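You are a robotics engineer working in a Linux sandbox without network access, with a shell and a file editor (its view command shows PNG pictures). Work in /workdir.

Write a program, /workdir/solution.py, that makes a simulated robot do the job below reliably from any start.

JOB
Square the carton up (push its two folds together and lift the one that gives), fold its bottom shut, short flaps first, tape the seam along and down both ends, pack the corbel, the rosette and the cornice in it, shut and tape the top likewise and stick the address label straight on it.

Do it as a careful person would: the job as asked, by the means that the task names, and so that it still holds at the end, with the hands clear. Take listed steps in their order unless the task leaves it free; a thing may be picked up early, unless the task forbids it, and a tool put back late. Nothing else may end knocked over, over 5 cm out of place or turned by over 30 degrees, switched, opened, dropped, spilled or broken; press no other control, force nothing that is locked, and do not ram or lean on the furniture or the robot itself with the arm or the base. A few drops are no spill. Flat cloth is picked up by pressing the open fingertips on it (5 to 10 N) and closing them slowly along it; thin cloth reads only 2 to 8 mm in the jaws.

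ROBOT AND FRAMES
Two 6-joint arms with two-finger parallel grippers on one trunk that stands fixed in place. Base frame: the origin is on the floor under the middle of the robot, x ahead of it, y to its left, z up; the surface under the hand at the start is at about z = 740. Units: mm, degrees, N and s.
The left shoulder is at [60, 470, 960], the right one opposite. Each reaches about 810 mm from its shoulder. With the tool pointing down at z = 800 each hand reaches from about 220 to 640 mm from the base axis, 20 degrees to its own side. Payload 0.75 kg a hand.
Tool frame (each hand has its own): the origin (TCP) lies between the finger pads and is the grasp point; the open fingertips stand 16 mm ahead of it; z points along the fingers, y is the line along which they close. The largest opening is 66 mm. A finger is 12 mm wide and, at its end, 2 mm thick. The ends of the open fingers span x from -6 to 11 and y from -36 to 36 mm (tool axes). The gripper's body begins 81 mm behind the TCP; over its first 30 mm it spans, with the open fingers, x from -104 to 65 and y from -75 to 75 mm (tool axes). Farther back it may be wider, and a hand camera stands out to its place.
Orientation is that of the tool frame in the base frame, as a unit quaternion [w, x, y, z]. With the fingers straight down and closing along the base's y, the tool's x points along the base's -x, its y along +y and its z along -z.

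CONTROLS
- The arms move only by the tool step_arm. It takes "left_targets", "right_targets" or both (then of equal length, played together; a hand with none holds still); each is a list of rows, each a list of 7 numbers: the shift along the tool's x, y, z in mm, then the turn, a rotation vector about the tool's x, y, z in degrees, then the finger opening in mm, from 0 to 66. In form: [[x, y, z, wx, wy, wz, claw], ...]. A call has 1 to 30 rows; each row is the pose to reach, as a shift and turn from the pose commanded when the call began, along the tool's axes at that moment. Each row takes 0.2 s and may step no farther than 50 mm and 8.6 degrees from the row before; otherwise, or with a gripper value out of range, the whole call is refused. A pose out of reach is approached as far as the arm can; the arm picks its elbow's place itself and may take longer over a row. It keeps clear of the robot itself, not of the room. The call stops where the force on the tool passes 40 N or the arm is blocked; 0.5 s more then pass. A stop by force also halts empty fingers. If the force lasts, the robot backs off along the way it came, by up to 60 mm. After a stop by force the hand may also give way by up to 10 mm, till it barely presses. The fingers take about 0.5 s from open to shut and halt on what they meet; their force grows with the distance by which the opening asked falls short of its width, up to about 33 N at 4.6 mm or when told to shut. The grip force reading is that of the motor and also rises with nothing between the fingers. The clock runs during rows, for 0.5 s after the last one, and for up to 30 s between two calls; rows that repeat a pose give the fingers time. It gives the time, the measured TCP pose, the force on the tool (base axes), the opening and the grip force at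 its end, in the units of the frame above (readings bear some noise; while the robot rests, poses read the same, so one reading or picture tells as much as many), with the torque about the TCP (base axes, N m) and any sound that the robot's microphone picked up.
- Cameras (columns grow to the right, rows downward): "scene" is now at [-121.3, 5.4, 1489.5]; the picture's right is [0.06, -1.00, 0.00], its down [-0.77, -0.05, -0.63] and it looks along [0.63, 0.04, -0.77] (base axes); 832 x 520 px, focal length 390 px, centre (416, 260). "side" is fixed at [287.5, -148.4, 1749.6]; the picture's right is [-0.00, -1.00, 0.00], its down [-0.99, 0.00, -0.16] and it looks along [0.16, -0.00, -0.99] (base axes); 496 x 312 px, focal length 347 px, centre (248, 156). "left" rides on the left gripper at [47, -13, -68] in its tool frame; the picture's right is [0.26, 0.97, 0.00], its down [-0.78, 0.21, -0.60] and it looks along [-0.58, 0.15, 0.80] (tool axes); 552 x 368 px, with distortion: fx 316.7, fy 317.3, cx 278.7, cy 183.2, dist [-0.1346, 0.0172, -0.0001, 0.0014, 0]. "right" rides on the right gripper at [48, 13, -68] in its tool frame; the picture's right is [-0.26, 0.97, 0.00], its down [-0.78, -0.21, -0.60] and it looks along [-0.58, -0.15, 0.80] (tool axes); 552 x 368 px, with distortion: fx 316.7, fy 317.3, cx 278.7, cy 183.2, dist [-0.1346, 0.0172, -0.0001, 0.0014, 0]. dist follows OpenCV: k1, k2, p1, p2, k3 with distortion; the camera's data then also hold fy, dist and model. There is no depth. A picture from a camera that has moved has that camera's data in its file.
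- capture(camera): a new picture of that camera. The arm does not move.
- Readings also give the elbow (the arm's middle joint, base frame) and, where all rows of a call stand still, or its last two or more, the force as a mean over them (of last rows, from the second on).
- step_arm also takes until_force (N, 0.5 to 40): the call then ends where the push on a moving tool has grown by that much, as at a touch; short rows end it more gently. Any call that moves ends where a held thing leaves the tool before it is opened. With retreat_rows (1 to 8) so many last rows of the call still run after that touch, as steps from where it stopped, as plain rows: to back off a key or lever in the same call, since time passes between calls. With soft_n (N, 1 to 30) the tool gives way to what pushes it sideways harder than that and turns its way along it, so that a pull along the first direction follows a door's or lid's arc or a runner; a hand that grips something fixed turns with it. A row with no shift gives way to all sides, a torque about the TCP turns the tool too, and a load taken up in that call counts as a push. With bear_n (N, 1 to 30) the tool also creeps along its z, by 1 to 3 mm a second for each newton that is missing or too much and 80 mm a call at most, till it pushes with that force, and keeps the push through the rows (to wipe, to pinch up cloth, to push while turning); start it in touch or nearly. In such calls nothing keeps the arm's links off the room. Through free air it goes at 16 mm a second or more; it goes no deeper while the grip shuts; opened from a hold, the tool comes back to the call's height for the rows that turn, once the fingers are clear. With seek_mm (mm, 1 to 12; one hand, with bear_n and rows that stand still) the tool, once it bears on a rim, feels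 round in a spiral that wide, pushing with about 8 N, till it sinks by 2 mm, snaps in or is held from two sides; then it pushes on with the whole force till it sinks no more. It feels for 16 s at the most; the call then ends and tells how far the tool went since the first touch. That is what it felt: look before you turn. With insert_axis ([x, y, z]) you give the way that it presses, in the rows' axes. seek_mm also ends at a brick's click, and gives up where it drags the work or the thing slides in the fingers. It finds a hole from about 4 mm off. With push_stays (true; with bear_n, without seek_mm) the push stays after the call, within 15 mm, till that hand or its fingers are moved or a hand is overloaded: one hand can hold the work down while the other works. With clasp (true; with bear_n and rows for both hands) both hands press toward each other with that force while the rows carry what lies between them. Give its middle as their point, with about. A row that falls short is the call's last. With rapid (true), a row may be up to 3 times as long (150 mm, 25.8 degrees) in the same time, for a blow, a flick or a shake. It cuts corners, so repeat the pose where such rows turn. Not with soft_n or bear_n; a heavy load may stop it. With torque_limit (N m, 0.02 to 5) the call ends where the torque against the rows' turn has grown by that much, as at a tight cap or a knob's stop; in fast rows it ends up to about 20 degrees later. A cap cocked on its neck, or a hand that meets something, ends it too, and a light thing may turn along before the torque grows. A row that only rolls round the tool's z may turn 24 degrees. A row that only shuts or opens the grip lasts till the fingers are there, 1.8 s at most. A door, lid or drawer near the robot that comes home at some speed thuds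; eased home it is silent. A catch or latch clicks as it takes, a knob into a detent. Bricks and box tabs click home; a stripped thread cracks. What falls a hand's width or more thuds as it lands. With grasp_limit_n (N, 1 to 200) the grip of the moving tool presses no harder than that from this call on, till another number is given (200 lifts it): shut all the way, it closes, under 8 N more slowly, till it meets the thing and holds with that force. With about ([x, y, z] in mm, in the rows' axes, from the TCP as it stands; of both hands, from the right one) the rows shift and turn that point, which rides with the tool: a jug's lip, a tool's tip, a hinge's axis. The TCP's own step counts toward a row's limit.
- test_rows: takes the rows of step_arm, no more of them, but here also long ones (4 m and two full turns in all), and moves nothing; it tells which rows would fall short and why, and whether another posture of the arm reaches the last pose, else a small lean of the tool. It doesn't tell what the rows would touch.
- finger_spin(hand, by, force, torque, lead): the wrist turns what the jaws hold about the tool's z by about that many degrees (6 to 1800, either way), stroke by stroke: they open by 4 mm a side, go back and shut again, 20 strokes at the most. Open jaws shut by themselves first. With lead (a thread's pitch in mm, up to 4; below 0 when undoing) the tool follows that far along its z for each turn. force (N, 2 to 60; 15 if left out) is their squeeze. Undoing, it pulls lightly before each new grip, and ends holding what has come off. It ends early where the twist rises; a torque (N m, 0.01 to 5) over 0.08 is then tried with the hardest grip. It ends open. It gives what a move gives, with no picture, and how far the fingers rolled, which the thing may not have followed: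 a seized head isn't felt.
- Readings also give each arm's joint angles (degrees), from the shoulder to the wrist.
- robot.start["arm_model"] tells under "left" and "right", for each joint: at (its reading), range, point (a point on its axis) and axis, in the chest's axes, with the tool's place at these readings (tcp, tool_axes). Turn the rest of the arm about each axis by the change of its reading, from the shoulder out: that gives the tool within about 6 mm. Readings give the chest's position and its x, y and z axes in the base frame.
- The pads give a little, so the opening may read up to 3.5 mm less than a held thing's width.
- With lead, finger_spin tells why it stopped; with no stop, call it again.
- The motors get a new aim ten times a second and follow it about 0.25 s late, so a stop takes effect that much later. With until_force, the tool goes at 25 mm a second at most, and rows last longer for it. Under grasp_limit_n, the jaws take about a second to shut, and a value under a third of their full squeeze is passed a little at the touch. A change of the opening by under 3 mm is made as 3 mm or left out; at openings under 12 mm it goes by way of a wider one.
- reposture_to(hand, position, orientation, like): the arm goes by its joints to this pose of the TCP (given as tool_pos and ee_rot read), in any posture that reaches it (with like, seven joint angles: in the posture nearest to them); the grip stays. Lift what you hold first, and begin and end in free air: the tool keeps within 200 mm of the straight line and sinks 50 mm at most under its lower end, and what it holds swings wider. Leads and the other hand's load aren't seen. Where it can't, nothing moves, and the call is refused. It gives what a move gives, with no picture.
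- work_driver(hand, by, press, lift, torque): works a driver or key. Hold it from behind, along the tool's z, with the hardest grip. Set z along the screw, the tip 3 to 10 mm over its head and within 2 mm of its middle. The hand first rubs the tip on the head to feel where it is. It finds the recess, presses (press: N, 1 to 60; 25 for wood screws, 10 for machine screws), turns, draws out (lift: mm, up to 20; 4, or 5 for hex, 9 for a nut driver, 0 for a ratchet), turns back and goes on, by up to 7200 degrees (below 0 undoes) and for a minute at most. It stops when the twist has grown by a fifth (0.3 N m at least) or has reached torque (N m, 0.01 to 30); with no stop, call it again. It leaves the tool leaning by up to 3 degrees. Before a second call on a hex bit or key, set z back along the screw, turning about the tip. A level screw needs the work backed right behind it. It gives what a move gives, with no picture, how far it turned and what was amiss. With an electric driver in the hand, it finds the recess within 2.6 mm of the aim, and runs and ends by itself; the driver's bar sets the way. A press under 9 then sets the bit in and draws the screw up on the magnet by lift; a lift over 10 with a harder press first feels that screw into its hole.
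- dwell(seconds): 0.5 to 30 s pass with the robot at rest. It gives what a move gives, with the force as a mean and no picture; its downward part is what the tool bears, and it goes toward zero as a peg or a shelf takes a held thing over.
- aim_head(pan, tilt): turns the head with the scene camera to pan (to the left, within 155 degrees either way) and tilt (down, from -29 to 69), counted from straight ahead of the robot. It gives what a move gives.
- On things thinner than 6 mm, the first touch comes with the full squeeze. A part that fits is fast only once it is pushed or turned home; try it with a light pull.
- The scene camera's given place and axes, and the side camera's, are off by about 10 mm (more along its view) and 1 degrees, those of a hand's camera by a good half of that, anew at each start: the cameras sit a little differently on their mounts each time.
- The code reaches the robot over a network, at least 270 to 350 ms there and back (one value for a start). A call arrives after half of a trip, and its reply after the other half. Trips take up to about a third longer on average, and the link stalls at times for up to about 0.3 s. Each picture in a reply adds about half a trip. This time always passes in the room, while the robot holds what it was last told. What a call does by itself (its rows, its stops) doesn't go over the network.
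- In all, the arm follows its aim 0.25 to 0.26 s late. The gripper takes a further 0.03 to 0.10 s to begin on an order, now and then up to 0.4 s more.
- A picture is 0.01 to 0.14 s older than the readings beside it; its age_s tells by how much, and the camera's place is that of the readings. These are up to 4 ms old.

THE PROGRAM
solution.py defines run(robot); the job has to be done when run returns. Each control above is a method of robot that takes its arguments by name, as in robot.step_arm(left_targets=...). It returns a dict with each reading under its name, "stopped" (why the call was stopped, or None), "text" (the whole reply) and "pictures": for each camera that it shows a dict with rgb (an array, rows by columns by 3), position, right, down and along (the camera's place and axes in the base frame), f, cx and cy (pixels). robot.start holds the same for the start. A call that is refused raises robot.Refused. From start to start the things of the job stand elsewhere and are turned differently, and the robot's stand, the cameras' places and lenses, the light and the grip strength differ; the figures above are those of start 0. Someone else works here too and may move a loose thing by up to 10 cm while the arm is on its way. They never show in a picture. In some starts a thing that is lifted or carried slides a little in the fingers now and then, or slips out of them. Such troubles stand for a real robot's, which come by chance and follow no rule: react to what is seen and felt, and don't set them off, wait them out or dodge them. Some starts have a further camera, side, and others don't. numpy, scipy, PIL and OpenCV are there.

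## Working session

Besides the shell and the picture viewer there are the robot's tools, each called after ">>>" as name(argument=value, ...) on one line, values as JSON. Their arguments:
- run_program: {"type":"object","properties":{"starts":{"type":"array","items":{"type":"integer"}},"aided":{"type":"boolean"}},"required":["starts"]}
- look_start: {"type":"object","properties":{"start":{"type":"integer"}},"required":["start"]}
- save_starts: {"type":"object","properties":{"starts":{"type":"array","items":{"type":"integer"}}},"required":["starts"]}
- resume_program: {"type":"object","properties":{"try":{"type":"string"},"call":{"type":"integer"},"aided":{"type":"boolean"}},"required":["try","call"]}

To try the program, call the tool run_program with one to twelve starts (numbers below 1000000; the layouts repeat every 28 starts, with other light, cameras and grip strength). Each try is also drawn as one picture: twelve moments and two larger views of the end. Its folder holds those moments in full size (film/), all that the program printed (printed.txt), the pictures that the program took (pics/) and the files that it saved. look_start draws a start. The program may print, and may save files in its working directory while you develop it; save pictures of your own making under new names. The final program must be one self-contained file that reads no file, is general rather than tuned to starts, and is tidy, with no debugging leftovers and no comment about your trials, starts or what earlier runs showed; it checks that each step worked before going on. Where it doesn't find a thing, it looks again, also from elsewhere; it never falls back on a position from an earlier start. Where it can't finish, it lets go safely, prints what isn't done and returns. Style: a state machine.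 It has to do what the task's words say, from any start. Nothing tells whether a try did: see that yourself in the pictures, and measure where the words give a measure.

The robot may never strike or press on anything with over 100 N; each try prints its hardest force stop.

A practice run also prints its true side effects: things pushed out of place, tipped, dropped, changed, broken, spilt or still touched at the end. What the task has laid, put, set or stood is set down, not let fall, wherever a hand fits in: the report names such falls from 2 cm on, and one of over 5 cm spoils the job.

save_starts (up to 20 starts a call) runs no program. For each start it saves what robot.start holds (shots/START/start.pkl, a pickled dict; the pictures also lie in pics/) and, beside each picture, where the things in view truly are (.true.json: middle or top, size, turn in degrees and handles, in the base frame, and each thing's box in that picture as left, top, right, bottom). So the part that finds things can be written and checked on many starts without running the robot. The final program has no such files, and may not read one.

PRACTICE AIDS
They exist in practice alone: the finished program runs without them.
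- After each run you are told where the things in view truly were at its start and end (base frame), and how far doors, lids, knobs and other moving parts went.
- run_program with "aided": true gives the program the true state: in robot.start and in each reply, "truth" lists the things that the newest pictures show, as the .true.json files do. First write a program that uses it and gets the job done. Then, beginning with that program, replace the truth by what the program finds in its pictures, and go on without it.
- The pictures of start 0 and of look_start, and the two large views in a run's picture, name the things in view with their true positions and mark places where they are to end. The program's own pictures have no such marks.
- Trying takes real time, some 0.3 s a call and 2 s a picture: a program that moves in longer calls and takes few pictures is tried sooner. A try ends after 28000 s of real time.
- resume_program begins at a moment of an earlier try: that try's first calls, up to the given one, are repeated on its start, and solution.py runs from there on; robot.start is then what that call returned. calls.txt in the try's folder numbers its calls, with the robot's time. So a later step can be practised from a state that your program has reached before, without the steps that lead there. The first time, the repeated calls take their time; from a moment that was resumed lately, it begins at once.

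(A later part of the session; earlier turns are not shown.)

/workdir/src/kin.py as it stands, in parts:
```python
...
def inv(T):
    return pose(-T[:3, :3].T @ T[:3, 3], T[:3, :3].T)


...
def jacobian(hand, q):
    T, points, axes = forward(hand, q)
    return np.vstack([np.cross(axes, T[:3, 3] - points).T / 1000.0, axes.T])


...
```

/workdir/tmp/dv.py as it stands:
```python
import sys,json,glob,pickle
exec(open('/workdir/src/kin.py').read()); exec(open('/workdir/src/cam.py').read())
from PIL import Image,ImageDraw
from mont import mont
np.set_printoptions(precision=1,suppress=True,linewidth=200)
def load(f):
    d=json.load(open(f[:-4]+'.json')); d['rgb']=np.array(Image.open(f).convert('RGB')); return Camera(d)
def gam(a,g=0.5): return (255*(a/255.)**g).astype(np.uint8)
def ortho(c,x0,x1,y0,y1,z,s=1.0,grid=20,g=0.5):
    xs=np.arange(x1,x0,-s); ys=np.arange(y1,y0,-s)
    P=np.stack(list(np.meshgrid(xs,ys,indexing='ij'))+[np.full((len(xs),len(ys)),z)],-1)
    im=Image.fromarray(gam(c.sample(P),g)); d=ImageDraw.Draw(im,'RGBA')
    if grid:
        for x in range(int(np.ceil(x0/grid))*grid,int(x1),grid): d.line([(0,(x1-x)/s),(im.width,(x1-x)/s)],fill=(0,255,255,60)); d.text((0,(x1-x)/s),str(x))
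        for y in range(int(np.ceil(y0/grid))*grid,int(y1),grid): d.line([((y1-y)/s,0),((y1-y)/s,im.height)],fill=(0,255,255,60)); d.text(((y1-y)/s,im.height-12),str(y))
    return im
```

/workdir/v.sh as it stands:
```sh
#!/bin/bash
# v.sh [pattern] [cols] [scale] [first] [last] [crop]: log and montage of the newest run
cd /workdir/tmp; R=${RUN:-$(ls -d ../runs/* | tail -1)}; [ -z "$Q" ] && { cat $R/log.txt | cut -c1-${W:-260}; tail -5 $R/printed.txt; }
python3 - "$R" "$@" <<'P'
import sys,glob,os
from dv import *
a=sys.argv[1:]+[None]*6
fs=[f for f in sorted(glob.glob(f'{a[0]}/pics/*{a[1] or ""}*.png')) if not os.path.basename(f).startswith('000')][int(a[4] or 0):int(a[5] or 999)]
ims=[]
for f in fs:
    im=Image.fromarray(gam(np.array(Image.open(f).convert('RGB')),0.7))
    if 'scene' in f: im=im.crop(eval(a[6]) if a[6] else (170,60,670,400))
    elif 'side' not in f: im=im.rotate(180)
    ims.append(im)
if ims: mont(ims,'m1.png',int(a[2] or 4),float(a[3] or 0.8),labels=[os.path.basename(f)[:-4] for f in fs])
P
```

```bash
cd /workdir; cat src/kin.py src/cam.py src/rig.py src/dev.py
```

```text
import math

import cv2
import numpy as np
from scipy.spatial.transform import Rotation

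EX, EY, EZ = np.eye(3)
DOWN = np.diag([-1.0, 1.0, -1.0])
SIDE = {"left": 1.0, "right": -1.0}
UPPER, FORE, HAND = math.hypot(300.0, 60.0), 300.0, 199.7
CRANK = math.atan2(60.0, 300.0)
LIMITS = np.array([[-175, 175], [-104, 70], [2, 178], [-175, 175], [-105, 126], [-175, 175]], float)


def vec(*a):
    return np.array(a, float)


def unit(v):
    return np.asarray(v, float) / np.linalg.norm(v)


def turn(axis, degrees):
    return Rotation.from_rotvec(unit(axis) * math.radians(degrees)).as_matrix()


def rotvec(R):
    return np.degrees(Rotation.from_matrix(R).as_rotvec())


def from_rotvec(w):
    return Rotation.from_rotvec(np.radians(w)).as_matrix()


def pose(p, R=None):
    T = np.eye(4)
    T[:3, 3] = p
    if R is not None:
        T[:3, :3] = R
    return T


def inv(T):
    return pose(-T[:3, :3].T @ T[:3, 3], T[:3, :3].T)


def apply(T, p):
    return np.asarray(p, float) @ T[:3, :3].T + T[:3, 3]


def shifted(T, d):
    return pose(T[:3, 3] + d, T[:3, :3])


def blend(A, B, s):
    w = rotvec(A[:3, :3].T @ B[:3, :3])
    return pose(A[:3, 3] * (1 - s) + B[:3, 3] * s, A[:3, :3] @ from_rotvec(w * s))


def gap(A, B):
    return np.linalg.norm(A[:3, 3] - B[:3, 3]), np.linalg.norm(rotvec(A[:3, :3].T @ B[:3, :3]))


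def wrap(a, period=360.0):
    return (a + period / 2) % period - period / 2


def aim(heading=0.0, lean=0.0, roll=0.0):
    """Tool axes: fingers lean from straight down toward the heading, then roll about themselves."""
    return turn(EZ, heading) @ turn(EY, -lean) @ DOWN @ turn(EZ, roll)


def quat(R):
    x, y, z, w = Rotation.from_matrix(R).as_quat()
    return [float(w), float(x), float(y), float(z)]


def from_quat(q):
    return Rotation.from_quat([q[1], q[2], q[3], q[0]]).as_matrix()


def forward(hand, q):
    """The tool's pose, and a point and the axis of each joint."""
    s = SIDE[hand]
    shoulder = vec(60.0, 470.0 * s, 960.0)
    R1 = turn(EZ, -s * q[0])
    a = math.radians(q[1]) + CRANK
    elbow = shoulder + R1 @ vec(math.sin(a), 0, math.cos(a)) * UPPER
    R3 = R1 @ turn(EY, q[1] + q[2] - 90.0)
    wrist = elbow + R3[:, 0] * FORE
    R4 = R3 @ turn(EX, -s * q[3])
    R5 = R4 @ turn(EY, q[4])
    R6 = R5 @ turn(EX, -s * q[5]) @ turn(EY, 90.0)
    points = np.array([shoulder, shoulder, elbow, wrist, wrist, wrist])
    axes = np.array([-s * EZ, R1[:, 1], R1[:, 1], -s * R3[:, 0], R4[:, 1], -s * R5[:, 0]])
    return pose(wrist + R6[:, 2] * HAND, R6), points, axes


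def jacobian(hand, q):
    T, points, axes = forward(hand, q)
    return np.vstack([np.cross(axes, T[:3, 3] - points).T / 1000.0, axes.T])


def inverse(hand, T, near=None):
    """Joint angles for a pose, with the wrist nearest to the given ones; None out of reach."""
    s = SIDE[hand]
    w = T[:3, 3] - T[:3, 2] * HAND - vec(60.0, 470.0 * s, 960.0)
    r, d = math.hypot(w[0], w[1]), np.linalg.norm(w)
    if not 30.0 < d < UPPER + FORE - 0.5:
        return None
    q0 = -s * math.degrees(math.atan2(w[1], w[0]))
    q1 = math.degrees(math.atan2(r, w[2]) - math.acos((UPPER ** 2 + d * d - FORE ** 2) / (2 * UPPER * d)) - CRANK)
    q2 = math.degrees(math.acos((d * d - UPPER ** 2 - FORE ** 2) / (2 * UPPER * FORE)) + CRANK)
    M = (turn(EZ, -s * q0) @ turn(EY, q1 + q2 - 90.0)).T @ T[:3, :3] @ turn(EY, -90.0)
    b = math.degrees(math.acos(np.clip(M[0, 0], -1, 1)))
    a, c = math.degrees(math.atan2(M[1, 0], -M[2, 0])), math.degrees(math.atan2(M[0, 1], M[0, 2]))
    options = [vec(q0, q1, q2, -s * a, b, -s * c), vec(q0, q1, q2, wrap(-s * a + 180), -b, wrap(-s * c + 180))]
    if near is None:
        return options[0]
    for q in options:
        q[[3, 5]] = near[[3, 5]] + wrap(q[[3, 5]] - near[[3, 5]])
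    return min(options, key=lambda q: np.abs(q - near).sum())


def margin(q):
    """Degrees by which the joints stay inside their ranges."""
    return -90.0 if q is None else float(min((q - LIMITS[:, 0]).min(), (LIMITS[:, 1] - q).min()))


class Camera:
    """A picture with the place and the lens of its camera."""

    def __init__(self, shot):
        self.rgb = np.ascontiguousarray(shot["rgb"])
        axes = np.array([shot["right"], shot["down"], shot["along"]], float).T
        self.T = pose(shot["position"], Rotation.from_matrix(axes).as_matrix())
        self.f = vec(shot["f"], shot.get("fy", shot["f"]))
        self.c = vec(shot["cx"], shot["cy"])
        self.dist = np.array(shot.get("dist", np.zeros(5)), float)

    def project(self, points):
        p = apply(inv(self.T), points)
        n = p[..., :2] / np.maximum(p[..., 2:], 1e-3)
        k1, k2, p1, p2, k3 = self.dist
        x, y = n[..., 0], n[..., 1]
        r2 = np.minimum(x * x + y * y, 3.0)
        radial = 1 + r2 * (k1 + r2 * (k2 + r2 * k3))
        u = x * radial + 2 * p1 * x * y + p2 * (r2 + 2 * x * x)
        v = y * radial + p1 * (r2 + 2 * y * y) + 2 * p2 * x * y
        return np.stack([u, v], -1) * self.f + self.c - 0.5

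    def rays(self, pixels):
        K = np.array([[self.f[0], 0, self.c[0]], [0, self.f[1], self.c[1]], [0, 0, 1]])
        n = cv2.undistortPoints(np.asarray(pixels, float).reshape(-1, 1, 2) + 0.5, K, self.dist)[:, 0]
        return np.c_[n, np.ones(len(n))] @ self.T[:3, :3].T

    def on_level(self, pixels, z):
        d = self.rays(pixels)
        return self.T[:3, 3] + d * ((z - self.T[2, 3]) / d[:, 2])[:, None]

    def sample(self, points, image=None):
        uv = self.project(points).astype(np.float32)
        return cv2.remap(self.rgb if image is None else image, uv[..., 0], uv[..., 1], cv2.INTER_LINEAR)


SAG = vec(0.0, 1.8, 1.2, 2.5, 1.8, 0.0)
FRICTION = vec(0.12, 0.55, 0.55, 0.25, 0.3, 0.2)


class Trouble(Exception):
    """A step did not work."""


class Arm:
    """One arm: where it is meant to be, what it was told, where it reads, and how its joints give."""

    def __init__(self, hand):
        self.hand = hand
        self.play, self.run, self.nudge = np.zeros(6), np.zeros(6), np.zeros(6)
        self.give = np.c_[SAG, FRICTION, np.zeros((6, 2))]
        self.doubt = np.array([np.diag([(0.3 * s) ** 2, (0.5 * f) ** 2, (0.4 * s) ** 2, 0.04])
                               for s, f in zip(SAG, FRICTION)])
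        self.grip, self.load = 66.0, 0.0
        self.at = self.told = self.want = self.q = self.q_want = None
        self.force = self.moment = self.opening = self.squeeze = None

    def read(self, reply):
        h = self.hand
        self.at = pose(reply[h + "_tool_pos"], from_quat(reply[h + "_ee_rot"]))
        self.q = np.delete(np.array(reply[h + "_joint angles"], float), 2)
        q = inverse(h, self.at, self.q)
        if q is not None and np.abs(q - self.q).max() < 1.0:
            self.q = q
        self.force, self.moment = np.array(reply[h + "_ft_force"]), np.array(reply[h + "_moment"])
        self.opening, self.squeeze = reply[h + "_opening"], reply[h + "_grasp_force"]

    def rest_here(self, told, exact=False):
        self.told, self.want, self.q_want = told, self.at.copy(), self.q.copy()
        self.play[:] = self.run[:] = 0
        self.keep_order()
        if not exact:
            self.doubt[:, 3, 3] += (FRICTION + 0.1) ** 2

    def terms(self, q):
        lever = -jacobian(self.hand, q)[2]
        return np.c_[lever, -self.play, lever * self.load, np.ones(6)]

    def keep_order(self, change=0.0):
        q = inverse(self.hand, self.told, self.q_want)
        if q is not None:
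            self.nudge = np.clip(q + change - self.q_want + (self.terms(self.q_want) * self.give).sum(1), -3, 3)

    def order(self, T):
        """The command that makes the soft joints come to rest at T."""
        q = inverse(self.hand, T, self.q_want)
        if q is None:
            raise Trouble(f"the {self.hand} hand cannot reach {np.round(T[:3, 3])}")
        dq = q - self.q_want
        self.play = np.clip(self.play + dq / 0.2, -1, 1)
        self.run = np.where(dq * self.run >= 0, self.run + dq, dq)
        self.nudge *= math.exp(-np.abs(dq[:3]).max() / 1.5 - np.abs(dq[3:]).max() / 4.0)
        self.want, self.q_want = T, q
        return forward(self.hand, q - (self.terms(q) * self.give).sum(1) + self.nudge)[0]

    def learn(self):
        """After a move through free air: a Kalman step on each joint's sag and friction."""
        q = inverse(self.hand, self.told, self.q)
        if q is None:
            return
        for j, x in enumerate(self.terms(self.q_want)):
            if abs(self.run[j]) > 1.0:
                P = self.doubt[j]
                P[3, 3] += 0.01
                gain = P @ x / (x @ P @ x + (0.03 if j < 3 else 0.1))
                self.give[j] += gain * np.clip(self.q[j] - q[j] - x @ self.give[j], -1.5, 1.5)
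                P -= np.outer(gain, x @ P)
        self.give[:, 1] = np.clip(self.give[:, 1], 0.3 * FRICTION, 2.5 * FRICTION)
        self.run[:] = 0
        self.keep_order()

    def trim(self):
        """Changes the command by the distance between the wanted and the read pose."""
        error = self.q_want - self.q
        error[np.abs(error) < 0.08] = 0
        play = np.where((error * self.play > 0.5 * np.abs(error)) | (error == 0), self.play, 0.7 * np.sign(error))
        change = 0.9 * error + self.give[:, 1] * (play - self.play)
        self.play = play
        self.keep_order(change)


class Rig:
    """Moves both arms along paths of base-frame poses."""

    def __init__(self, robot):
        self.robot = robot
        self.left, self.right = Arm("left"), Arm("right")
        self.arms = {"left": self.left, "right": self.right}
        self.clock = 0.0
        self.read(robot.start)
        for arm in self.arms.values():
            arm.rest_here(arm.at.copy())

    def read(self, reply):
        for arm in self.arms.values():
            arm.read(reply)
        self.clock, self.reply = reply["clock"], reply

    def look(self, camera):
        return Camera(self.robot.capture(camera=camera)["pictures"][camera])

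    def wait(self, seconds):
        self.read(self.robot.dwell(seconds=seconds))

    def swing(self, hand, T, like=None):
        """Goes to T by the joints, through free air."""
        arm = self.arms[hand]
        q = inverse(hand, T, like)
        if q is None:
            raise Trouble(f"the {hand} hand cannot reach {np.round(T[:3, 3])}")
        self.read(self.robot.reposture_to(hand=hand, position=T[:3, 3].tolist(), orientation=quat(T[:3, :3]),
                                          like=np.insert(q, 2, 0.0).tolist()))
        arm.rest_here(T, exact=True)
        arm.give[:, 3], arm.doubt[:, 3, :], arm.doubt[:, :, 3] = 0, 0, 0
        arm.doubt[:, 3, 3] = 0.04
        arm.keep_order()

    def move(self, left=None, right=None, speed=150.0, grips=None, hold=0, **options):
        """Runs through the poses given for each hand (lists of equal length); tells why it stopped."""
        paths = {h: [p] if isinstance(p, np.ndarray) else list(p)
                 for h, p in (("left", left), ("right", right)) if p is not None}
        for h, g in (grips or {}).items():
            self.arms[h].grip = g
        step, twist = min(speed * 0.2, 36.0), min(max(speed * 0.045, 2.0), 6.0)
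        rows = {h: [] for h in paths}
        for k in range(max(len(p) for p in paths.values())):
            legs = {h: (p[min(k, len(p)) - 1] if k else self.arms[h].want, p[min(k, len(p) - 1)])
                    for h, p in paths.items()}
            n = max(1, math.ceil(max(max(d / step, a / twist) for d, a in (gap(*leg) for leg in legs.values()))))
            for h, leg in legs.items():
                rows[h] += [blend(*leg, (i + 1) / n) for i in range(n)]
        for h in rows:
            rows[h] += rows[h][-1:] * hold
        count = len(next(iter(rows.values())))
        size = math.ceil(count / math.ceil(count / 28))
        for i in range(0, count, size):
            stop = self.send({h: r[i:i + size] for h, r in rows.items()}, options)
            if stop:
                return stop
        return None

    def send(self, rows, options):
        orders = {h: [self.arms[h].order(T) for T in r] for h, r in rows.items()}
        jumps = [gap(self.arms[h].told, o[0]) for h, o in orders.items()]
        extra = math.ceil(max(max(d / 48.0, a / 8.3) for d, a in jumps)) - 1
        targets = {}
        for h, o in orders.items():
            arm = self.arms[h]
            o[:0] = [blend(arm.told, o[0], (i + 1) / (extra + 1)) for i in range(extra)]
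            steps = [inv(arm.told) @ T for T in o]
            targets[h + "_targets"] = [[*D[:3, 3].tolist(), *rotvec(D[:3, :3]).tolist(), float(arm.grip)] for D in steps]
        self.read(self.robot.step_arm(**targets, **options))
        stop = self.reply["stopped"]
        for h, o in orders.items():
            arm = self.arms[h]
            if not stop and "bear_n" not in options:
                arm.told = o[-1]
            elif stop and "row's line" in self.reply["text"]:
                line = [blend(A, B, s) for A, B in zip([arm.told] + o, o) for s in np.linspace(0, 1, 6)]
                arm.rest_here(min(line, key=lambda T: np.dot(gap(T, arm.at), (1.0, 0.5))))
            else:
                arm.rest_here(arm.at.copy())
        if stop and "now the measured one" in self.reply["text"]:
            for arm in self.arms.values():
                arm.rest_here(arm.at.copy())
        return stop

    def settle(self, *hands, within=1.5, rounds=3):
        """Trims the commands till the hands read where they are meant to be."""
        for _ in range(rounds):
            off = [h for h in hands if np.dot(gap(self.arms[h].at, self.arms[h].want), (1.0, 1.0)) > within + 0.5]
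            if not off:
                return
            for h in off:
                self.arms[h].trim()
            self.send({h: [self.arms[h].want] * 2 for h in off}, {})

    def go(self, left=None, right=None, within=1.5, **options):
        """A move through free air that ends where it is meant to."""
        stop = self.move(left, right, **options)
        if not stop:
            hands = [h for h, p in (("left", left), ("right", right)) if p is not None]
            for h in hands:
                self.arms[h].learn()
            self.settle(*hands, within=within)
        return stop

    def fingers(self, hand, opening, **options):
        return self.move(**{hand: self.arms[hand].want}, grips={hand: opening}, hold=2, **options)


import pickle, os, time, sys
np.set_printoptions(precision=1, suppress=True, linewidth=200)
_LOG = open('log.txt', 'w')
def say(*a):
    print(*a, file=_LOG, flush=True)

class Spy:
    """Counts calls and keeps the newest truth."""
    def __init__(self, robot, n=0):
        self.r, self.n, self.start, self.Refused = robot, n, robot.start, robot.Refused
        self.truth = {}
        self.note(robot.start)
    def note(self, rep):
        for t in rep.get('truth') or []:
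            self.truth[t['name']] = dict(t, n=self.n)
    def __getattr__(self, name):
        def f(**kw):
            self.n += 1
            rep = getattr(self.r, name)(**kw)
            self.note(rep)
            if rep.get('stopped'): say('   STOP', self.n, [l for l in rep['text'].split('\n') if 'stopped' in l])
            for l in rep['text'].split('\n'):
                if 'sound' in l or 'heard' in l or 'short' in l: say('   ', self.n, l[:200])
            return rep
        return f

def carton_state(spy):
    t = spy.truth
    c = t.get('carton', {})
    s = f"c{[int(v) for v in c.get('centre',[])]} y{c.get('yaw')} t{c.get('tilt')}{'' if c.get('n')==spy.n else '?'} "
    for w in ('left', 'back', 'right'):
        k = f'carton {w} wall'
        if k in t: s += f"{w[0].upper()}={t[k]['now']:.0f}{'' if t[k]['n']==spy.n else '?'} "
    for e in ('bottom', 'top'):
        s += e[0] + '['
        for w in ('left', 'right', 'front', 'back'):
            k = f'carton {w} {e} flap'
            s += (f"{t[k]['now']:.0f}{'' if t[k]['n']==spy.n else '?'} " if k in t else '- ')
        s += '] '
    return s

def show(rig, tag, cams=('scene',)):
    for c in cams: rig.look(c)
    say(f'#{rig.robot.n} {tag}:', carton_state(rig.robot), '|', *[f"{h[0]} e{(a.at[:3,3]-a.want[:3,3]).round().astype(int)} F{a.force.round().astype(int)}" for h, a in rig.arms.items()])

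def mark(rig, name, **extra):
    rig.wait(0.5)
    pickle.dump((rig.robot.n, {h: a.__dict__ for h, a in rig.arms.items()}, rig.robot.truth, extra), open(f'mark_{name}.pkl', 'wb'))
    say(f'MARK {name} call {rig.robot.n}')

def resume(robot, run, name):
    import glob
    n, arms, truth, extra = pickle.load(open(glob.glob(f'/workdir/runs/{run}*/mark_{name}.pkl')[0], 'rb'))
    rig = Rig(Spy(robot, n))
    rig.robot.truth = {**truth, **rig.robot.truth}
    for h, d in arms.items():
        assert gap(d['at'], rig.arms[h].at)[0] < 3
        rig.arms[h].__dict__.update(d)
    return rig, extra

def tip(p, R, y=0.0):
    """The pose that has the fingertips at p."""
    return pose(np.asarray(p, float) - 16.0 * R[:, 2] - y * R[:, 1], R)
def cs(a):
    return math.cos(math.radians(a)), math.sin(math.radians(a))
JLOG = []
_send = Rig.send
def send_logged(self, rows, options):
    stop = _send(self, rows, options)
    for h in rows:
        a = self.arms[h]
        JLOG.append(dict(n=self.robot.n, h=h, qw=a.q_want.copy(), qc=inverse(h, a.told, a.q), q=inverse(h, a.at, a.q), play=a.play.copy(), bias=a.give[:,1].copy(), F=a.force, e=a.at[:3,3]-a.want[:3,3], stop=stop, t=self.clock, load=a.load))
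    pickle.dump(JLOG, open('jlog.pkl', 'wb'))
    return stop
Rig.send = send_logged
```

```bash
cd /workdir; sed -n '/^Rig.send = send_logged/,$p' solution.py; ./v.sh '' 4 0.8; ls runs/013_start15 runs/013_start15/pics | head -80; cat runs/007_start6/log.txt | cut -c1-220
```

```text
Rig.send = send_logged
def run(robot):
    rig=Rig(Spy(robot)); L,R=rig.left,rig.right
    X=440
    RL=aim(-90,45,-90); R0=aim(90,8)
    def rr(lean): return aim(90,lean,90)
    def rt(y,z,lean,o=66): return tip([X,y,z],rr(lean),-o/2)
    rig.swing('left',tip([X,80,930],RL)); rig.swing('right',tip([X,-415,930],R0))
    rig.robot.aim_head(pan=-5,tilt=50)
    for dx,z in ((0,850),(60,900),(-40,860),(0,900),(0,800)):
        rig.go(tip([X+dx,55,z],RL),tip([X+dx,-415,z],R0),grips={'left':0,'right':55})
    rig.go(tip([X,55,752],RL),tip([X,-415,750],R0)); 
    rig.move(tip([X,46,738],RL),tip([X,-415,742],R0),speed=40); show(rig,'down')
    rig.move(right=tip([X,-326,743],R0),speed=60); show(rig,'slid')
    rig.move(right=tip([X,-312,744],R0),speed=20); show(rig,'in',('right','left','scene'))
    H=-168
    for a in (5,10,20,30,45,60,75,88):
        c,s=cs(a)
        rig.move(right=tip([X,H-150*c+max(6-a/5,-6),742+150*s-a/10],aim(90,8+a/8)),speed=40); show(rig,f'a{a}')
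    rig.move(right=[tip([X,H-150*cs(a)[0]-8,742+150*cs(a)[1]-a/10],aim(90,8+a/8)) for a in (75,60,45,30)],speed=80); 
    rig.move(right=tip([X,H-170,830],R0));show(rig,'rel')
    mark(rig,'sprung')
    rig.move(right=rt(H-170,830,45),grips={'right':66});
    rig.go(right=rt(H-110,790,45))
    for a,d in ((40,25),(55,30),(70,33),(80,33),(88,33)):
        c,s=cs(a)
        rig.move(right=rt(H-150*c+d*1.414*c,740+150*s-d*1.414*s+4,45),speed=40); show(rig,f'v{a}')
    mark(rig,'up')
#25 down: c[] yNone tNone? L=2 B=178 b[0 - 0? 0 ] t[0 - 0 0 ]  | l e[ 2 -1  4] F[-9  8  8] r e[ 1 -1  0] F[0 0 4]
#27 slid: c[] yNone tNone? L=2 B=178 b[0 - 0 0 ] t[0 - 0 0 ]  | l e[ 2 -1  4] F[-6  6  7] r e[ 2 -1  1] F[-7 -3  2]
#31 in: c[446, -61, 742] y-91.0 t0 L=2 B=178 R=2 b[0 -0 0 0 ] t[0 -0 0? 0 ]  | l e[ 3 -1  4] F[-6  6  7] r e[ 5 -9  0] F[-8 -8  5]
#33 a5: c[448, -60, 744] y-91.0 t1 L=2 B=178 R=2 b[0 -0 0 0 ] t[0 0 0? 0 ]  | l e[5 1 4] F[-5  6  5] r e[ 6 -6 -2] F[ 8  0 -8]
#35 a10: c[447, -59, 748] y-91.0 t4 L=2 B=178 R=2 b[0 -0 0 0 ] t[0 0 0? 0 ]  | l e[6 1 4] F[-4  5  6] r e[ 4 -5 -1] F[ 9  0 -6]
#37 a20: c[448, -58, 756] y-91.0 t8 L=2 B=178 R=2 b[0 -0 0 0 ] t[0 0 0? 0 ]  | l e[6 2 4] F[-5  6  5] r e[ 5 -6 -1] F[ 2 -2 -7]
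#39 a30: c[449, -55, 762] y-91.0 t11 L=2 B=178 R=2 b[0 -0 0 0 ] t[0 0 0? 0 ]  | l e[8 3 4] F[-2  5  6] r e[  4 -10  -1] F[ 0 -4 -6]
#41 a45: c[453, -48, 771] y-91.0 t16 L=2 B=178 R=2 b[0 -0 0 0 ] t[0 0 0? 0 ]  | l e[14  8  4] F[-3  8  6] r e[  8 -18  -1] F[ 1 -8 -4]
#43 a60: c[462, -37, 778] y-92.0 t20 L=2 B=178 R=2 b[0 -0 0 0 ] t[0 0 0? 0 ]  | l e[23 17  4] F[ 0 10  7] r e[ 14 -28   0] F[  0 -12  -1]
#45 a75: c[472, -26, 782] y-91.0 t23 L=2 B=178 R=2 b[0 -0 0 0 ] t[0 0 0? 0 ]  | l e[31 25  4] F[-1 15  9] r e[ 27 -51   1] F[ -8 -23   6]
   STOP 46 ['stopped in row 5 (right hand): the arm was blocked; the commanded pose is now the measured one']
#47 a88: c[479, -26, 746] y-92.0 t2 L=2 B=178 R=2 b[-0 -0? 1 0? ] t[0 3 0 0? ]  | l e[0 0 0] F[-2  1  2] r e[0 0 0] F[ 6  2 -1]
#50 rel: c[478, -26, 747] y-93.0 t2 L=2 B=178? R=2 b[-0 -0 1 0? ] t[0 3? 0 0? ]  | l e[0 0 0] F[ 2  0 -1] r e[3 1 7] F[ 7  2 -5]
MARK sprung call 51
#56 v40: c[478, -26, 747] y-93.0 t2 L=2 B=178 R=2 b[-0 -0 1 0 ] t[0 2? 0? 0? ]  | l e[-1  0  0] F[ 1 -1  0] r e[4 0 2] F[ 0  0 -7]
#58 v55: c[478, -26, 747] y-93.0 t2 L=2 B=178 R=2 b[-0 -0 1 0 ] t[0 2? 0? 0? ]  | l e[-1  0  0] F[1 0 1] r e[5 1 3] F[ 1 -1 -6]
#60 v70: c[478, -26, 747] y-93.0 t2 L=2 B=178 R=2 b[-0 -0 1 0 ] t[0 2? 0? 0? ]  | l e[-1  0  0] F[ 0 -1  0] r e[9 1 7] F[-2 -2 -2]
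#62 v80: c[478, -26, 747] y-93.0 t2 L=2 B=178 R=2 b[-0 -0 1 0 ] t[0 2? 0? 0? ]  | l e[-1  0  0] F[0 1 0] r e[6 2 6] F[-6 -3  2]
#64 v88: c[478, -26, 747] y-93.0 t2 L=2 B=178 R=2 b[-0 -0? 1 0 ] t[0 2? 0 0? ]  | l e[-1  0  0] F[0 0 0] r e[6 1 5] F[-6 -4  2]
MARK up call 65
runs/013_start15:
calls.txt
film
film.png
jlog.pkl
log.txt
mark_sprung.pkl
mark_up.pkl
pics
printed.txt
solution.py

runs/013_start15/pics:
000_left.json
000_left.png
000_right.json
000_right.png
000_scene.json
000_scene.png
000_side.json
000_side.png
030_scene.json
030_scene.png
032_scene.json
032_scene.png
034_right.json
034_right.png
035_left.json
035_left.png
036_scene.json
036_scene.png
038_scene.json
038_scene.png
040_scene.json
040_scene.png
042_scene.json
042_scene.png
044_scene.json
044_scene.png
046_scene.json
046_scene.png
048_scene.json
048_scene.png
050_scene.json
050_scene.png
052_scene.json
052_scene.png
055_scene.json
055_scene.png
062_scene.json
062_scene.png
064_scene.json
064_scene.png
066_scene.json
066_scene.png
068_scene.json
068_scene.png
070_scene.json
070_scene.png
#13 down: c[390.0, -140.0, 742.0] y-90.0 t0 L=2 B=178 b[0 - 0? 0 ] t[0 - 0 0 ]  | l [392.9  40.6 756.9] e[ 2.9 -1.3  7.2] F[-4.5  5.7  4.1] o40.0 r [ 389.2 -410.3  758.3] e[-0.8 -0.3  2.3] F[-0.8 -0.1  2.6] o40.0
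#15 slid: c[388.0, -80.0, 742.0] y-89.0 t0 L=2 B=178 b[0 - 0 0 ] t[0 - 0 0 ]  | l [393.5  39.9 756.6] e[ 3.5 -2.   6.9] F[-4.3  4.8  5. ] o40.0 r [ 391.5 -343.   758.7] e[ 1.5 -1.   2.7] F[-6.7 -2.7  3.3] o40.0
#19 slid: c[388.0, -78.0, 742.0] y-90.0 t0 L=2 B=178 R=2 b[0 -0 0? 0 ] t[0 -0 0 0 ]  | l [393.8  39.6 756.5] e[ 3.8 -2.3  6.8] F[-3.1  4.2  3.1] o40.0 r [ 397.8 -353.7  762.2] e[ 7.8 -0.7  9.3] F[ 4.3 -1.7 17.3] o39.6
MARK down call 20
#24 in: c[388.0, -78.0, 742.0] y-90.0 t0 L=2 B=178 R=2 b[0 -0 0? 0 ] t[0 -0 0 0 ]  | l [392.9  33.3 756.6] e[ 2.9 -2.6  6.9] F[-4.7  5.8  4.9] o40.0 r [ 398.3 -354.1  762. ] e[  8.3 -14.1   9.1] F[ -9.3 -13.4  28. ] o40.
#26 a10: c[390.0, -76.0, 745.0] y-89.0 t2 L=2 B=178 R=2 b[0 -0 0? 0 ] t[0 -0 0 0 ]  | l [394.7  34.4 756.4] e[ 4.7 -1.5  6.7] F[-5.1  7.5  4.9] o40.0 r [ 390.8 -344.8  775.2] e[ 0.8 -7.4 -0.6] F[ 6.6 -3.1 -7.5] o40.0
#28 a20: c[391.0, -75.0, 751.0] y-89.0 t5 L=2 B=178 R=2 b[0 -0 0? 0 ] t[0 -0 0 0 ]  | l [396.2  35.8 756.2] e[ 6.2 -0.1  6.5] F[-4.2  8.3  5.6] o40.4 r [ 391.  -342.2  798. ] e[  1.  -10.8  -0. ] F[ 6.7 -6.1 -5.9] o40.0
#30 a30: c[395.0, -71.0, 757.0] y-90.0 t9 L=2 B=178 R=2 b[0 -0 0? 0 ] t[0 -0 0 0 ]  | l [399.9  38.4 756.2] e[9.9 2.5 6.5] F[-4.   8.5  6.9] o40.4 r [ 393.4 -336.9  817.9] e[  3.4 -15.7  -0.8] F[ 0.8 -8.2 -3.6] o40.0
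#32 a45: c[401.0, -68.0, 750.0] y-90.0 t4 L=25 B=155 R=25 b[0 -0 0? 0 ] t[0 -0 0 0 ]  | l [406.4  43.7 756. ] e[16.4  7.8  6.3] F[-2.5 11.9  7.6] o40.4 r [ 402.  -326.6  847.5] e[ 12.  -27.8   2.2] F[ -0.9 -17.   -0.9] o
#34 a60: c[403.0, -69.0, 742.0] y-89.0 t0 L=50 B=131 R=50 b[0 -0 0? 0 ] t[0 -0 0 0 ]  | l [407.3  44.4 755.9] e[17.3  8.5  6.2] F[-2.  12.4  6.5] o40.0 r [ 402.5 -288.8  872.9] e[ 12.5 -19.5   8.1] F[ -5.8 -14.5   8.1] o
   STOP 35 ['stopped in row 5 (right hand): the force on the tool passed its limit at 45 N (the readings are from after the stop); the commanded pose is now the measured one']
#36 a75: c[408.0, -67.0, 743.0] y-88.0 t1 L=58 B=122 R=58 b[0 -0 0? 0 ] t[0 -0 0 0 ]  | l [410.9  47.9 756.1] e[20.9 12.   6.4] F[0.3 0.2 0.8] o40.0 r [ 411.2 -270.2  889.8] e[0. 0. 0.] F[ 3.  -1.4  1.9] o40.0
#38 a90: c[408.0, -68.0, 742.0] y-91.0 t0 L=90 B=90 R=90 b[0 -0 0? 0 ] t[0 -0 0 0 ]  | l [414.7  51.8 755.4] e[24.7 15.9  5.7] F[-0.4  2.4  2. ] o40.0 r [ 399.8 -196.7  889.4] e[ 9.8  1.  12.7] F[ 0.5 -2.1  4.6] o40.0
MARK up call 39
#41 off: c[407.0, -55.0, 742.0] y-88.0 t0 L=36 B=144? R=36 b[0 -0 0 0? ] t[0 -0? 0 0? ]  | l [404.2  75.4 793.5] e[14.2 13.5  2.8] F[ 6.1 -6.6 -8. ] o40.0 r [ 389.5 -336.   920.1] e[-0.5  2.   6.2] F[ 0.8  0.1 -5.7] o40.
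#43 later: c[407.0, -55.0, 742.0] y-88.0 t0 L=36 B=144? R=36 b[0 -0 0 0? ] t[0 -0? 0 0? ]  | l [404.   76.6 794.3] e[14.  14.7  3.6] F[ 4.5 -4.6 -6.4] o40.0 r [ 390.4 -336.5  922. ] e[0.4 1.5 8.1] F[ 0.8  0.4 -4.6] o40.0
```

View /workdir/tmp/m1.png

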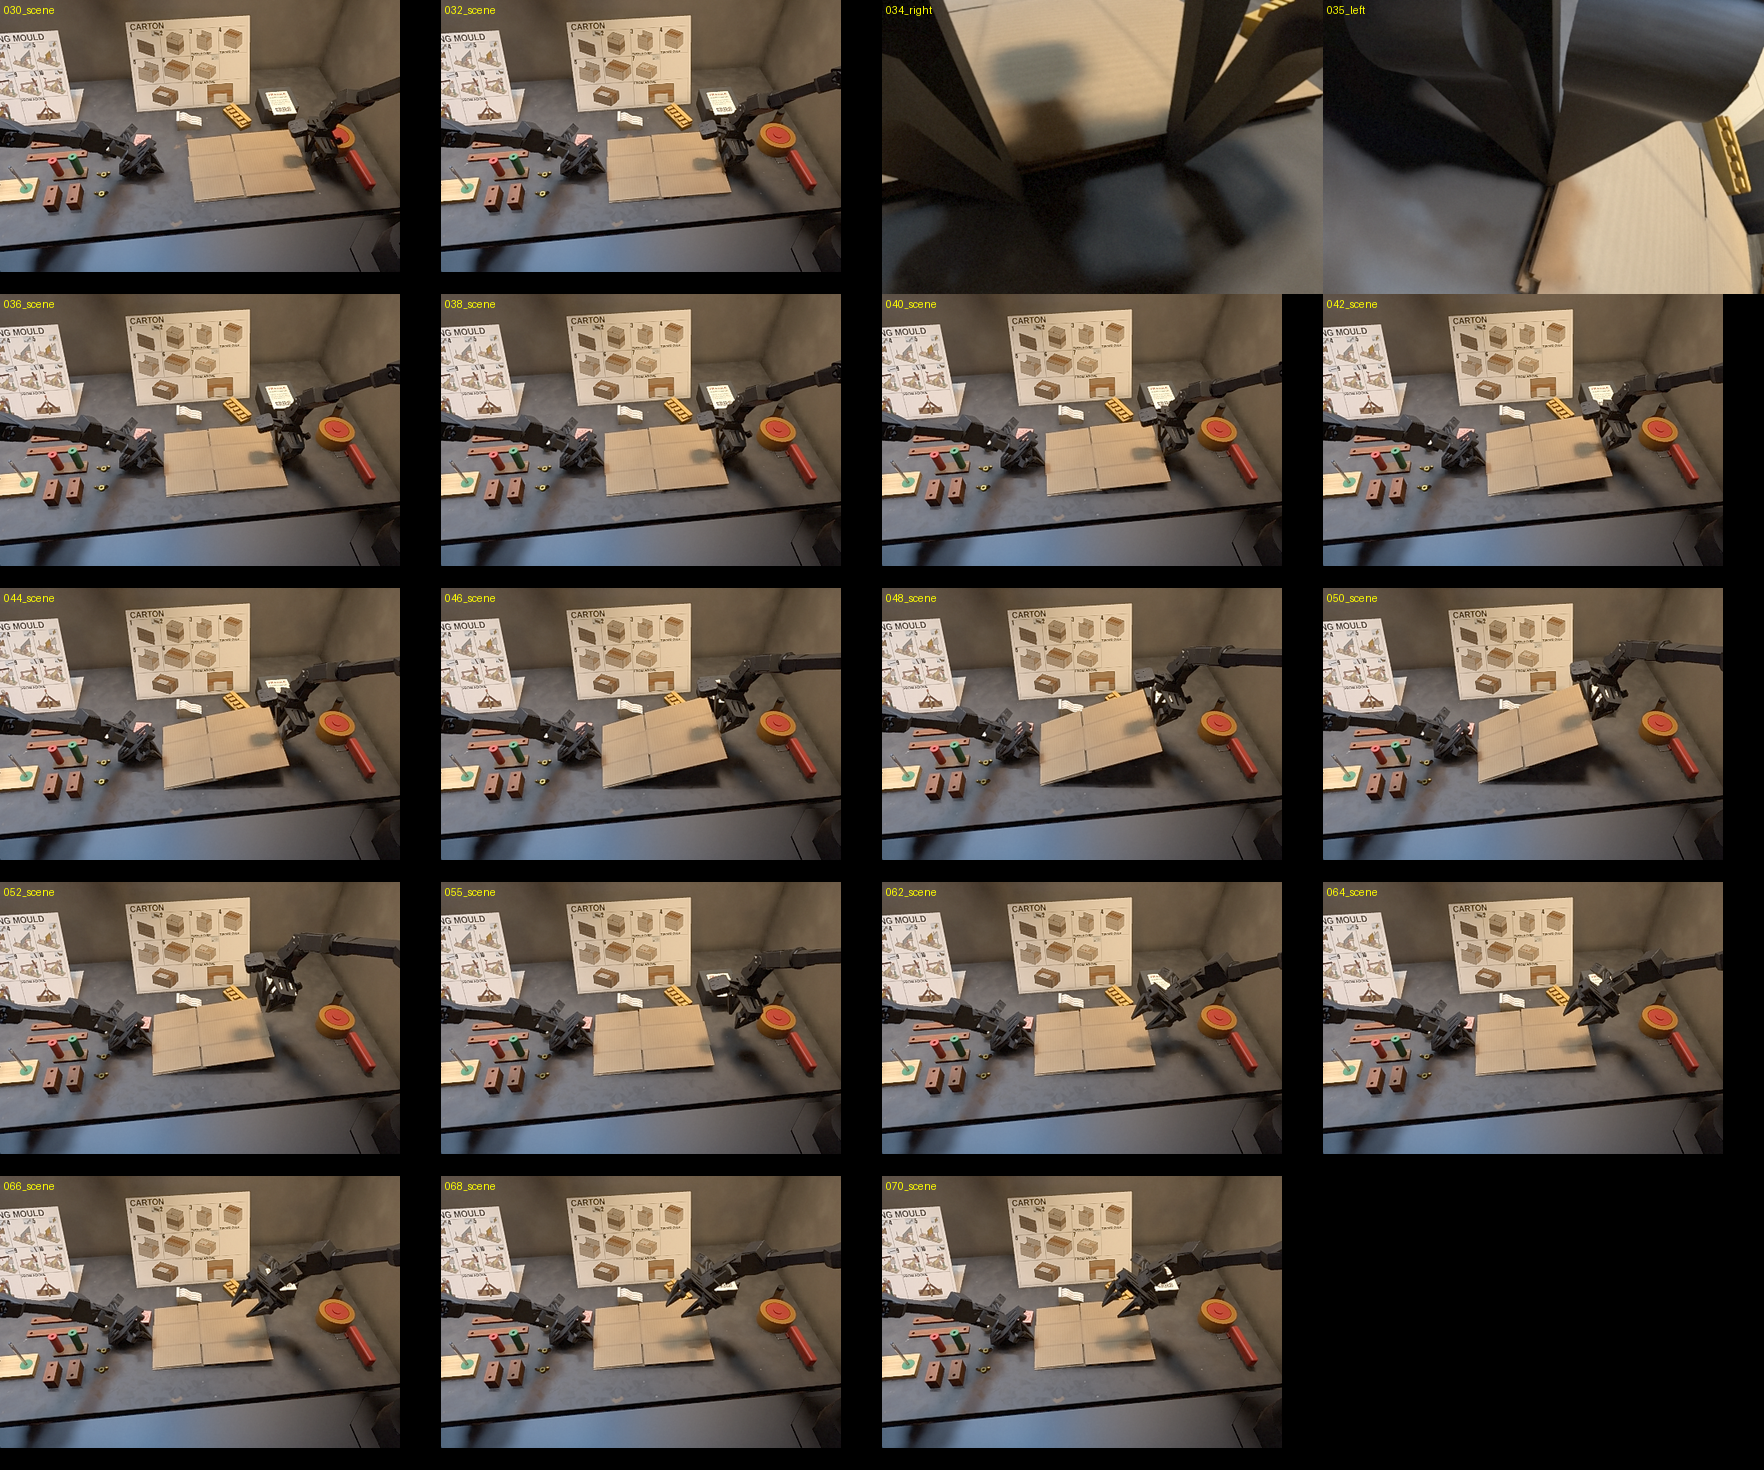

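View /workdir/start0/pics/000_scene.png

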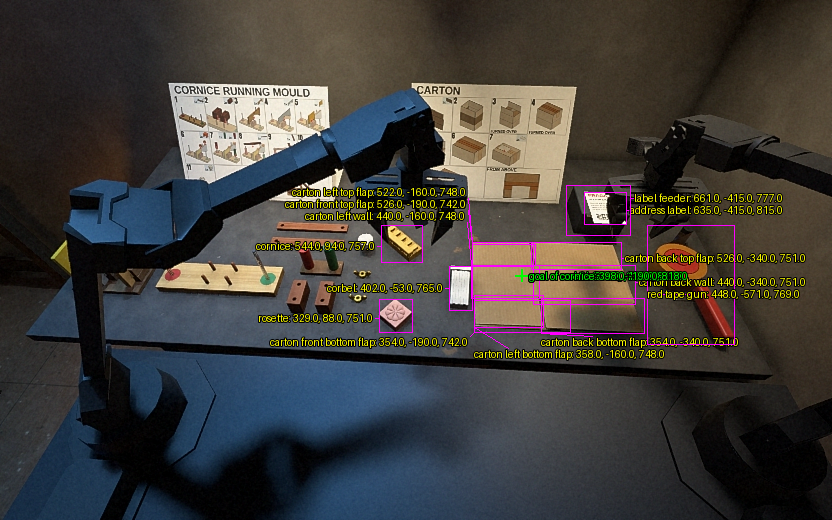

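```bash
cd /workdir; cat > tmp/kp.py <<'E'
import sys,pickle,glob
sys.path.insert(0,'/workdir/src')
from kin import *
np.set_printoptions(precision=2,suppress=True,linewidth=200)
for f in sorted(glob.glob('/workdir/runs/*/jlog.pkl')):
    J=pickle.load(open(f,'rb'))
    for h in ('left','right'):
        rows=[r for r in J if r['h']==h and r['qc'] is not None and r['q'] is not None and not r['stop']]
        if len(rows)<8: continue
        # F = Jinv^T (kp*(q-qc) + g)   linear in kp and sag terms
        A=[];b=[]
        for r in rows:
            Jm=jacobian(h,r['q']); G=np.linalg.inv(Jm.T)[:3]
            d=np.radians(r['q']-r['qc']); lever=-Jm[2]
            A.append(np.c_[G*d,(G*lever)[:,1:5]]); b.append(r['F'])
        A=np.vstack(A);b=np.concatenate(b)
        x,*_=np.linalg.lstsq(A,b,rcond=None)
        print(f[14:25],h,len(rows),x,'rms',np.std(A@x-b).round(2))
E
python3 tmp/kp.py; python3 - <<'E'
import json
for n in (0,6,15):
    t=json.load(open(f'/workdir/shots/{n}/pics/000_scene.true.json'))
    for k in (t if isinstance(t,list) else t.get('things',t)):
        if 'carton' in k['name'] and n==0: print(k)
E
```

```text
012_start15 left 18 [-281.29  137.33   16.91 -116.32  137.04   78.04  -28.05  -39.64 -162.16 -201.29] rms 1.69
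012_start15 right 19 [  65.8   186.5   104.09   22.11   95.7    -0.16    2.17    8.57 1004.08  608.3 ] rms 2.84
013_start15 left 19 [  80.98  119.37   31.8    56.13   71.8  -101.44   -2.27    2.4     4.71  -12.13] rms 3.01
013_start15 right 35 [ 68.72 102.12 100.42  -6.9   -0.21   0.1   -2.5   -3.07 -23.1  -19.42] rms 2.46
{'name': 'carton', 'centre': [440.0, -190.0, 742.0], 'size': [210.0, 96.0, 4.0], 'yaw': -90.0, 'tilt': 0, 'foot_top_z': [740.0, 743.0]}
{'name': 'carton inside', 'top': [398.0, -190.0, 818.0], 'size': [198.0, 138.0], 'yaw': -90.0}
{'name': 'carton back bottom flap', 'centre': [354.0, -340.0, 751.0], 'handles': [[324.0, -374.0, 751.0]], 'moves': 'turns', 'axis': [0.0, -1.0, 0.0], 'pivot': [392.0, -340.0, 751.0], 'now': 0.0, 'shut_open': [90.0, 0.0], 'box': [541, 298, 644, 333]}
{'name': 'carton back wall', 'centre': [440.0, -340.0, 751.0], 'moves': 'turns', 'axis': [-1.0, 0.0, 0.0], 'pivot': [440.0, -445.0, 749.0], 'now': 178.0, 'shut_open': [90.0, 0.0], 'box': [533, 265, 635, 304]}
{'name': 'carton back top flap', 'centre': [526.0, -340.0, 751.0], 'handles': [[556.0, -340.0, 751.0]], 'moves': 'turns', 'axis': [0.0, 1.0, 0.0], 'pivot': [488.0, -340.0, 751.0], 'now': 0.0, 'shut_open': [90.0, 0.0], 'box': [531, 242, 621, 269]}
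{'name': 'carton front bottom flap', 'centre': [354.0, -190.0, 742.0], 'handles': [[324.0, -156.0, 742.0]], 'moves': 'turns', 'axis': [0.0, 1.0, 0.0], 'pivot': [392.0, -190.0, 742.0], 'now': 0.0, 'shut_open': [90.0, 0.0], 'box': [474, 300, 570, 332]}
{'name': 'carton left bottom flap', 'centre': [358.0, -160.0, 748.0], 'handles': [[328.0, -184.0, 749.0]], 'moves': 'turns', 'axis': [0.0, -1.0, 0.03], 'pivot': [396.0, -160.0, 748.0], 'now': 0.0, 'shut_open': [90.0, 0.0], 'box': [474, 295, 543, 327]}
{'name': 'carton left wall', 'centre': [440.0, -160.0, 748.0], 'moves': 'turns', 'axis': [-1.0, 0.0, 0.0], 'pivot': [440.0, -235.0, 749.0], 'now': 2.0, 'shut_open': [90.0, 0.0], 'box': [471, 265, 539, 298]}
{'name': 'carton front top flap', 'centre': [526.0, -190.0, 742.0], 'handles': [[556.0, -190.0, 742.0]], 'moves': 'turns', 'axis': [0.0, -1.0, 0.0], 'pivot': [488.0, -190.0, 742.0], 'now': 0.0, 'shut_open': [90.0, 0.0], 'box': [472, 244, 535, 265]}
{'name': 'carton left top flap', 'centre': [522.0, -160.0, 748.0], 'handles': [[552.0, -160.0, 748.0]], 'moves': 'turns', 'axis': [0.0, 1.0, -0.03], 'pivot': [484.0, -160.0, 748.0], 'now': 0.0, 'shut_open': [90.0, 0.0], 'box': [472, 242, 533, 266]}
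```

```bash
cd /workdir; ls runs/007_start6 runs/008_start6; python3 - <<'E'
import pickle,sys
sys.path.insert(0,'src')
import numpy as np
for f in ['runs/007_start6/mark_up.pkl','runs/007_start6/mark_down.pkl']:
    n,arms,truth,extra=pickle.load(open(f,'rb'))
    print(f)
    for k,v in truth.items():
        if 'carton' in k: print(k,{a:b for a,b in v.items() if a in('centre','pivot','now','axis','yaw','top','n')})
E
sed -n '/^def run/,$p' runs/007_start6/solution.py
```

```text
runs/007_start6:
calls.txt
film
film.png
log.txt
mark_down.pkl
mark_up.pkl
pics
printed.txt
solution.py

runs/008_start6:
calls.txt
film
film.png
log.txt
pics
printed.txt
solution.py
runs/007_start6/mark_up.pkl
carton {'centre': [408.0, -68.0, 742.0], 'yaw': -91.0, 'n': 39}
carton inside {'top': [366.0, -67.0, 818.0], 'yaw': -91.0, 'n': 39}
carton back wall {'centre': [408.0, -68.0, 895.0], 'axis': [-1.0, 0.01, 0.0], 'pivot': [406.0, -173.0, 893.0], 'now': 90.1, 'n': 39}
carton back bottom flap {'centre': [321.0, -67.0, 895.0], 'axis': [-0.01, -1.0, 0.0], 'pivot': [359.0, -67.0, 895.0], 'now': 0.0, 'n': 39}
carton left wall {'centre': [409.0, 39.0, 819.0], 'axis': [-1.0, 0.01, 0.0], 'pivot': [409.0, 37.0, 894.0], 'now': 89.9, 'n': 39}
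carton front bottom flap {'centre': [302.0, -79.0, 742.0], 'axis': [-0.01, 1.0, 0.0], 'pivot': [340.0, -79.0, 742.0], 'now': 0.0, 'n': 17}
carton left bottom flap {'centre': [327.0, 40.0, 819.0], 'axis': [0.0, 0.0, 1.0], 'pivot': [365.0, 39.0, 819.0], 'now': 0.0, 'n': 39}
carton back top flap {'centre': [494.0, -69.0, 895.0], 'axis': [0.01, 1.0, 0.0], 'pivot': [456.0, -69.0, 895.0], 'now': 0.0, 'n': 39}
carton left top flap {'centre': [492.0, 38.0, 819.0], 'axis': [0.0, 0.0, -1.0], 'pivot': [453.0, 38.0, 819.0], 'now': 0.0, 'n': 39}
carton front top flap {'centre': [494.0, -69.0, 742.0], 'axis': [-0.01, -1.0, 0.0], 'pivot': [456.0, -69.0, 742.0], 'now': 0.2, 'n': 39}
carton right wall {'centre': [406.0, -175.0, 819.0], 'axis': [-1.0, 0.01, 0.0], 'pivot': [406.0, -173.0, 743.0], 'now': 89.9, 'n': 39}
carton right top flap {'centre': [488.0, -176.0, 818.0], 'axis': [0.0, 0.0, 1.0], 'pivot': [450.0, -176.0, 818.0], 'now': -0.0, 'n': 39}
carton right bottom flap {'centre': [324.0, -174.0, 818.0], 'axis': [0.0, 0.0, -1.0], 'pivot': [362.0, -174.0, 818.0], 'now': -0.0, 'n': 39}
runs/007_start6/mark_down.pkl
carton {'centre': [388.0, -78.0, 742.0], 'yaw': -90.0, 'n': 20}
carton inside {'top': [346.0, -79.0, 818.0], 'yaw': -90.0, 'n': 20}
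carton back wall {'centre': [389.0, -228.0, 751.0], 'axis': [-1.0, -0.01, 0.0], 'pivot': [390.0, -333.0, 749.0], 'now': 178.0, 'n': 20}
carton back bottom flap {'centre': [303.0, -229.0, 751.0], 'axis': [0.01, -1.0, 0.0], 'pivot': [341.0, -229.0, 751.0], 'now': 0.0, 'n': 20}
carton left wall {'centre': [388.0, -48.0, 748.0], 'axis': [-1.0, -0.01, 0.0], 'pivot': [389.0, -123.0, 749.0], 'now': 2.0, 'n': 20}
carton front bottom flap {'centre': [302.0, -79.0, 742.0], 'axis': [-0.01, 1.0, 0.0], 'pivot': [340.0, -79.0, 742.0], 'now': 0.0, 'n': 17}
carton left bottom flap {'centre': [306.0, -49.0, 748.0], 'axis': [0.01, -1.0, 0.03], 'pivot': [344.0, -49.0, 748.0], 'now': 0.0, 'n': 20}
carton back top flap {'centre': [476.0, -228.0, 751.0], 'axis': [-0.01, 1.0, 0.0], 'pivot': [437.0, -228.0, 751.0], 'now': 0.0, 'n': 20}
carton left top flap {'centre': [470.0, -48.0, 748.0], 'axis': [-0.01, 1.0, -0.03], 'pivot': [432.0, -48.0, 748.0], 'now': 0.0, 'n': 20}
carton front top flap {'centre': [475.0, -78.0, 742.0], 'axis': [0.01, -1.0, 0.0], 'pivot': [436.0, -78.0, 742.0], 'now': 0.0, 'n': 20}
carton right wall {'centre': [389.0, -259.0, 744.0], 'axis': [-1.0, -0.01, 0.0], 'pivot': [389.0, -183.0, 743.0], 'now': 2.0, 'n': 20}
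carton right top flap {'centre': [472.0, -258.0, 744.0], 'axis': [0.01, -1.0, 0.03], 'pivot': [434.0, -258.0, 744.0], 'now': -0.0, 'n': 20}
carton right bottom flap {'centre': [307.0, -259.0, 744.0], 'axis': [-0.01, 1.0, -0.03], 'pivot': [345.0, -259.0, 744.0], 'now': -0.0, 'n': 20}
def run(robot):
    rig=Rig(Spy(robot)); L,R=rig.left,rig.right
    RL=aim(-90,48); RR=aim(90,30); R0=aim(90,0)
    rig.swing('left',tip([390,60,930],RL)); rig.swing('right',tip([390,-410,930],R0))
    rig.robot.aim_head(pan=-12,tilt=52)
    rig.go(tip([390,40,800],RL),tip([390,-410,800],R0),grips={'left':40,'right':40})
    rig.go(tip([390,40,750],RL),tip([390,-410,750],R0)); 
    rig.move(tip([390,30,739],RL),tip([390,-410,740],R0),speed=40); show(rig,'down')
    rig.move(right=tip([390,-342,740],R0),speed=60); show(rig,'slid')
    rig.move(right=tip([390,-345,739],RR),speed=60); show(rig,'slid',('left','right','scene'))
    mark(rig,'down')
    rig.move(tip([390,24,739],RL),tip([390,-332,739],RR),speed=30); show(rig,'in',('left','right','scene'))
    for a in (10,20,30,45,60,75,90):
        rig.move(right=tip([390,-185-146*math.cos(math.radians(a)),739+146*math.sin(math.radians(a))-a/5],aim(90,30+a/4)),speed=40); show(rig,f'a{a}')
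    mark(rig,'up')
    rig.move(tip([390,50,780],RL),tip([390,-330,900],RR),speed=40); show(rig,'off')
    rig.wait(5); show(rig,'later')
```

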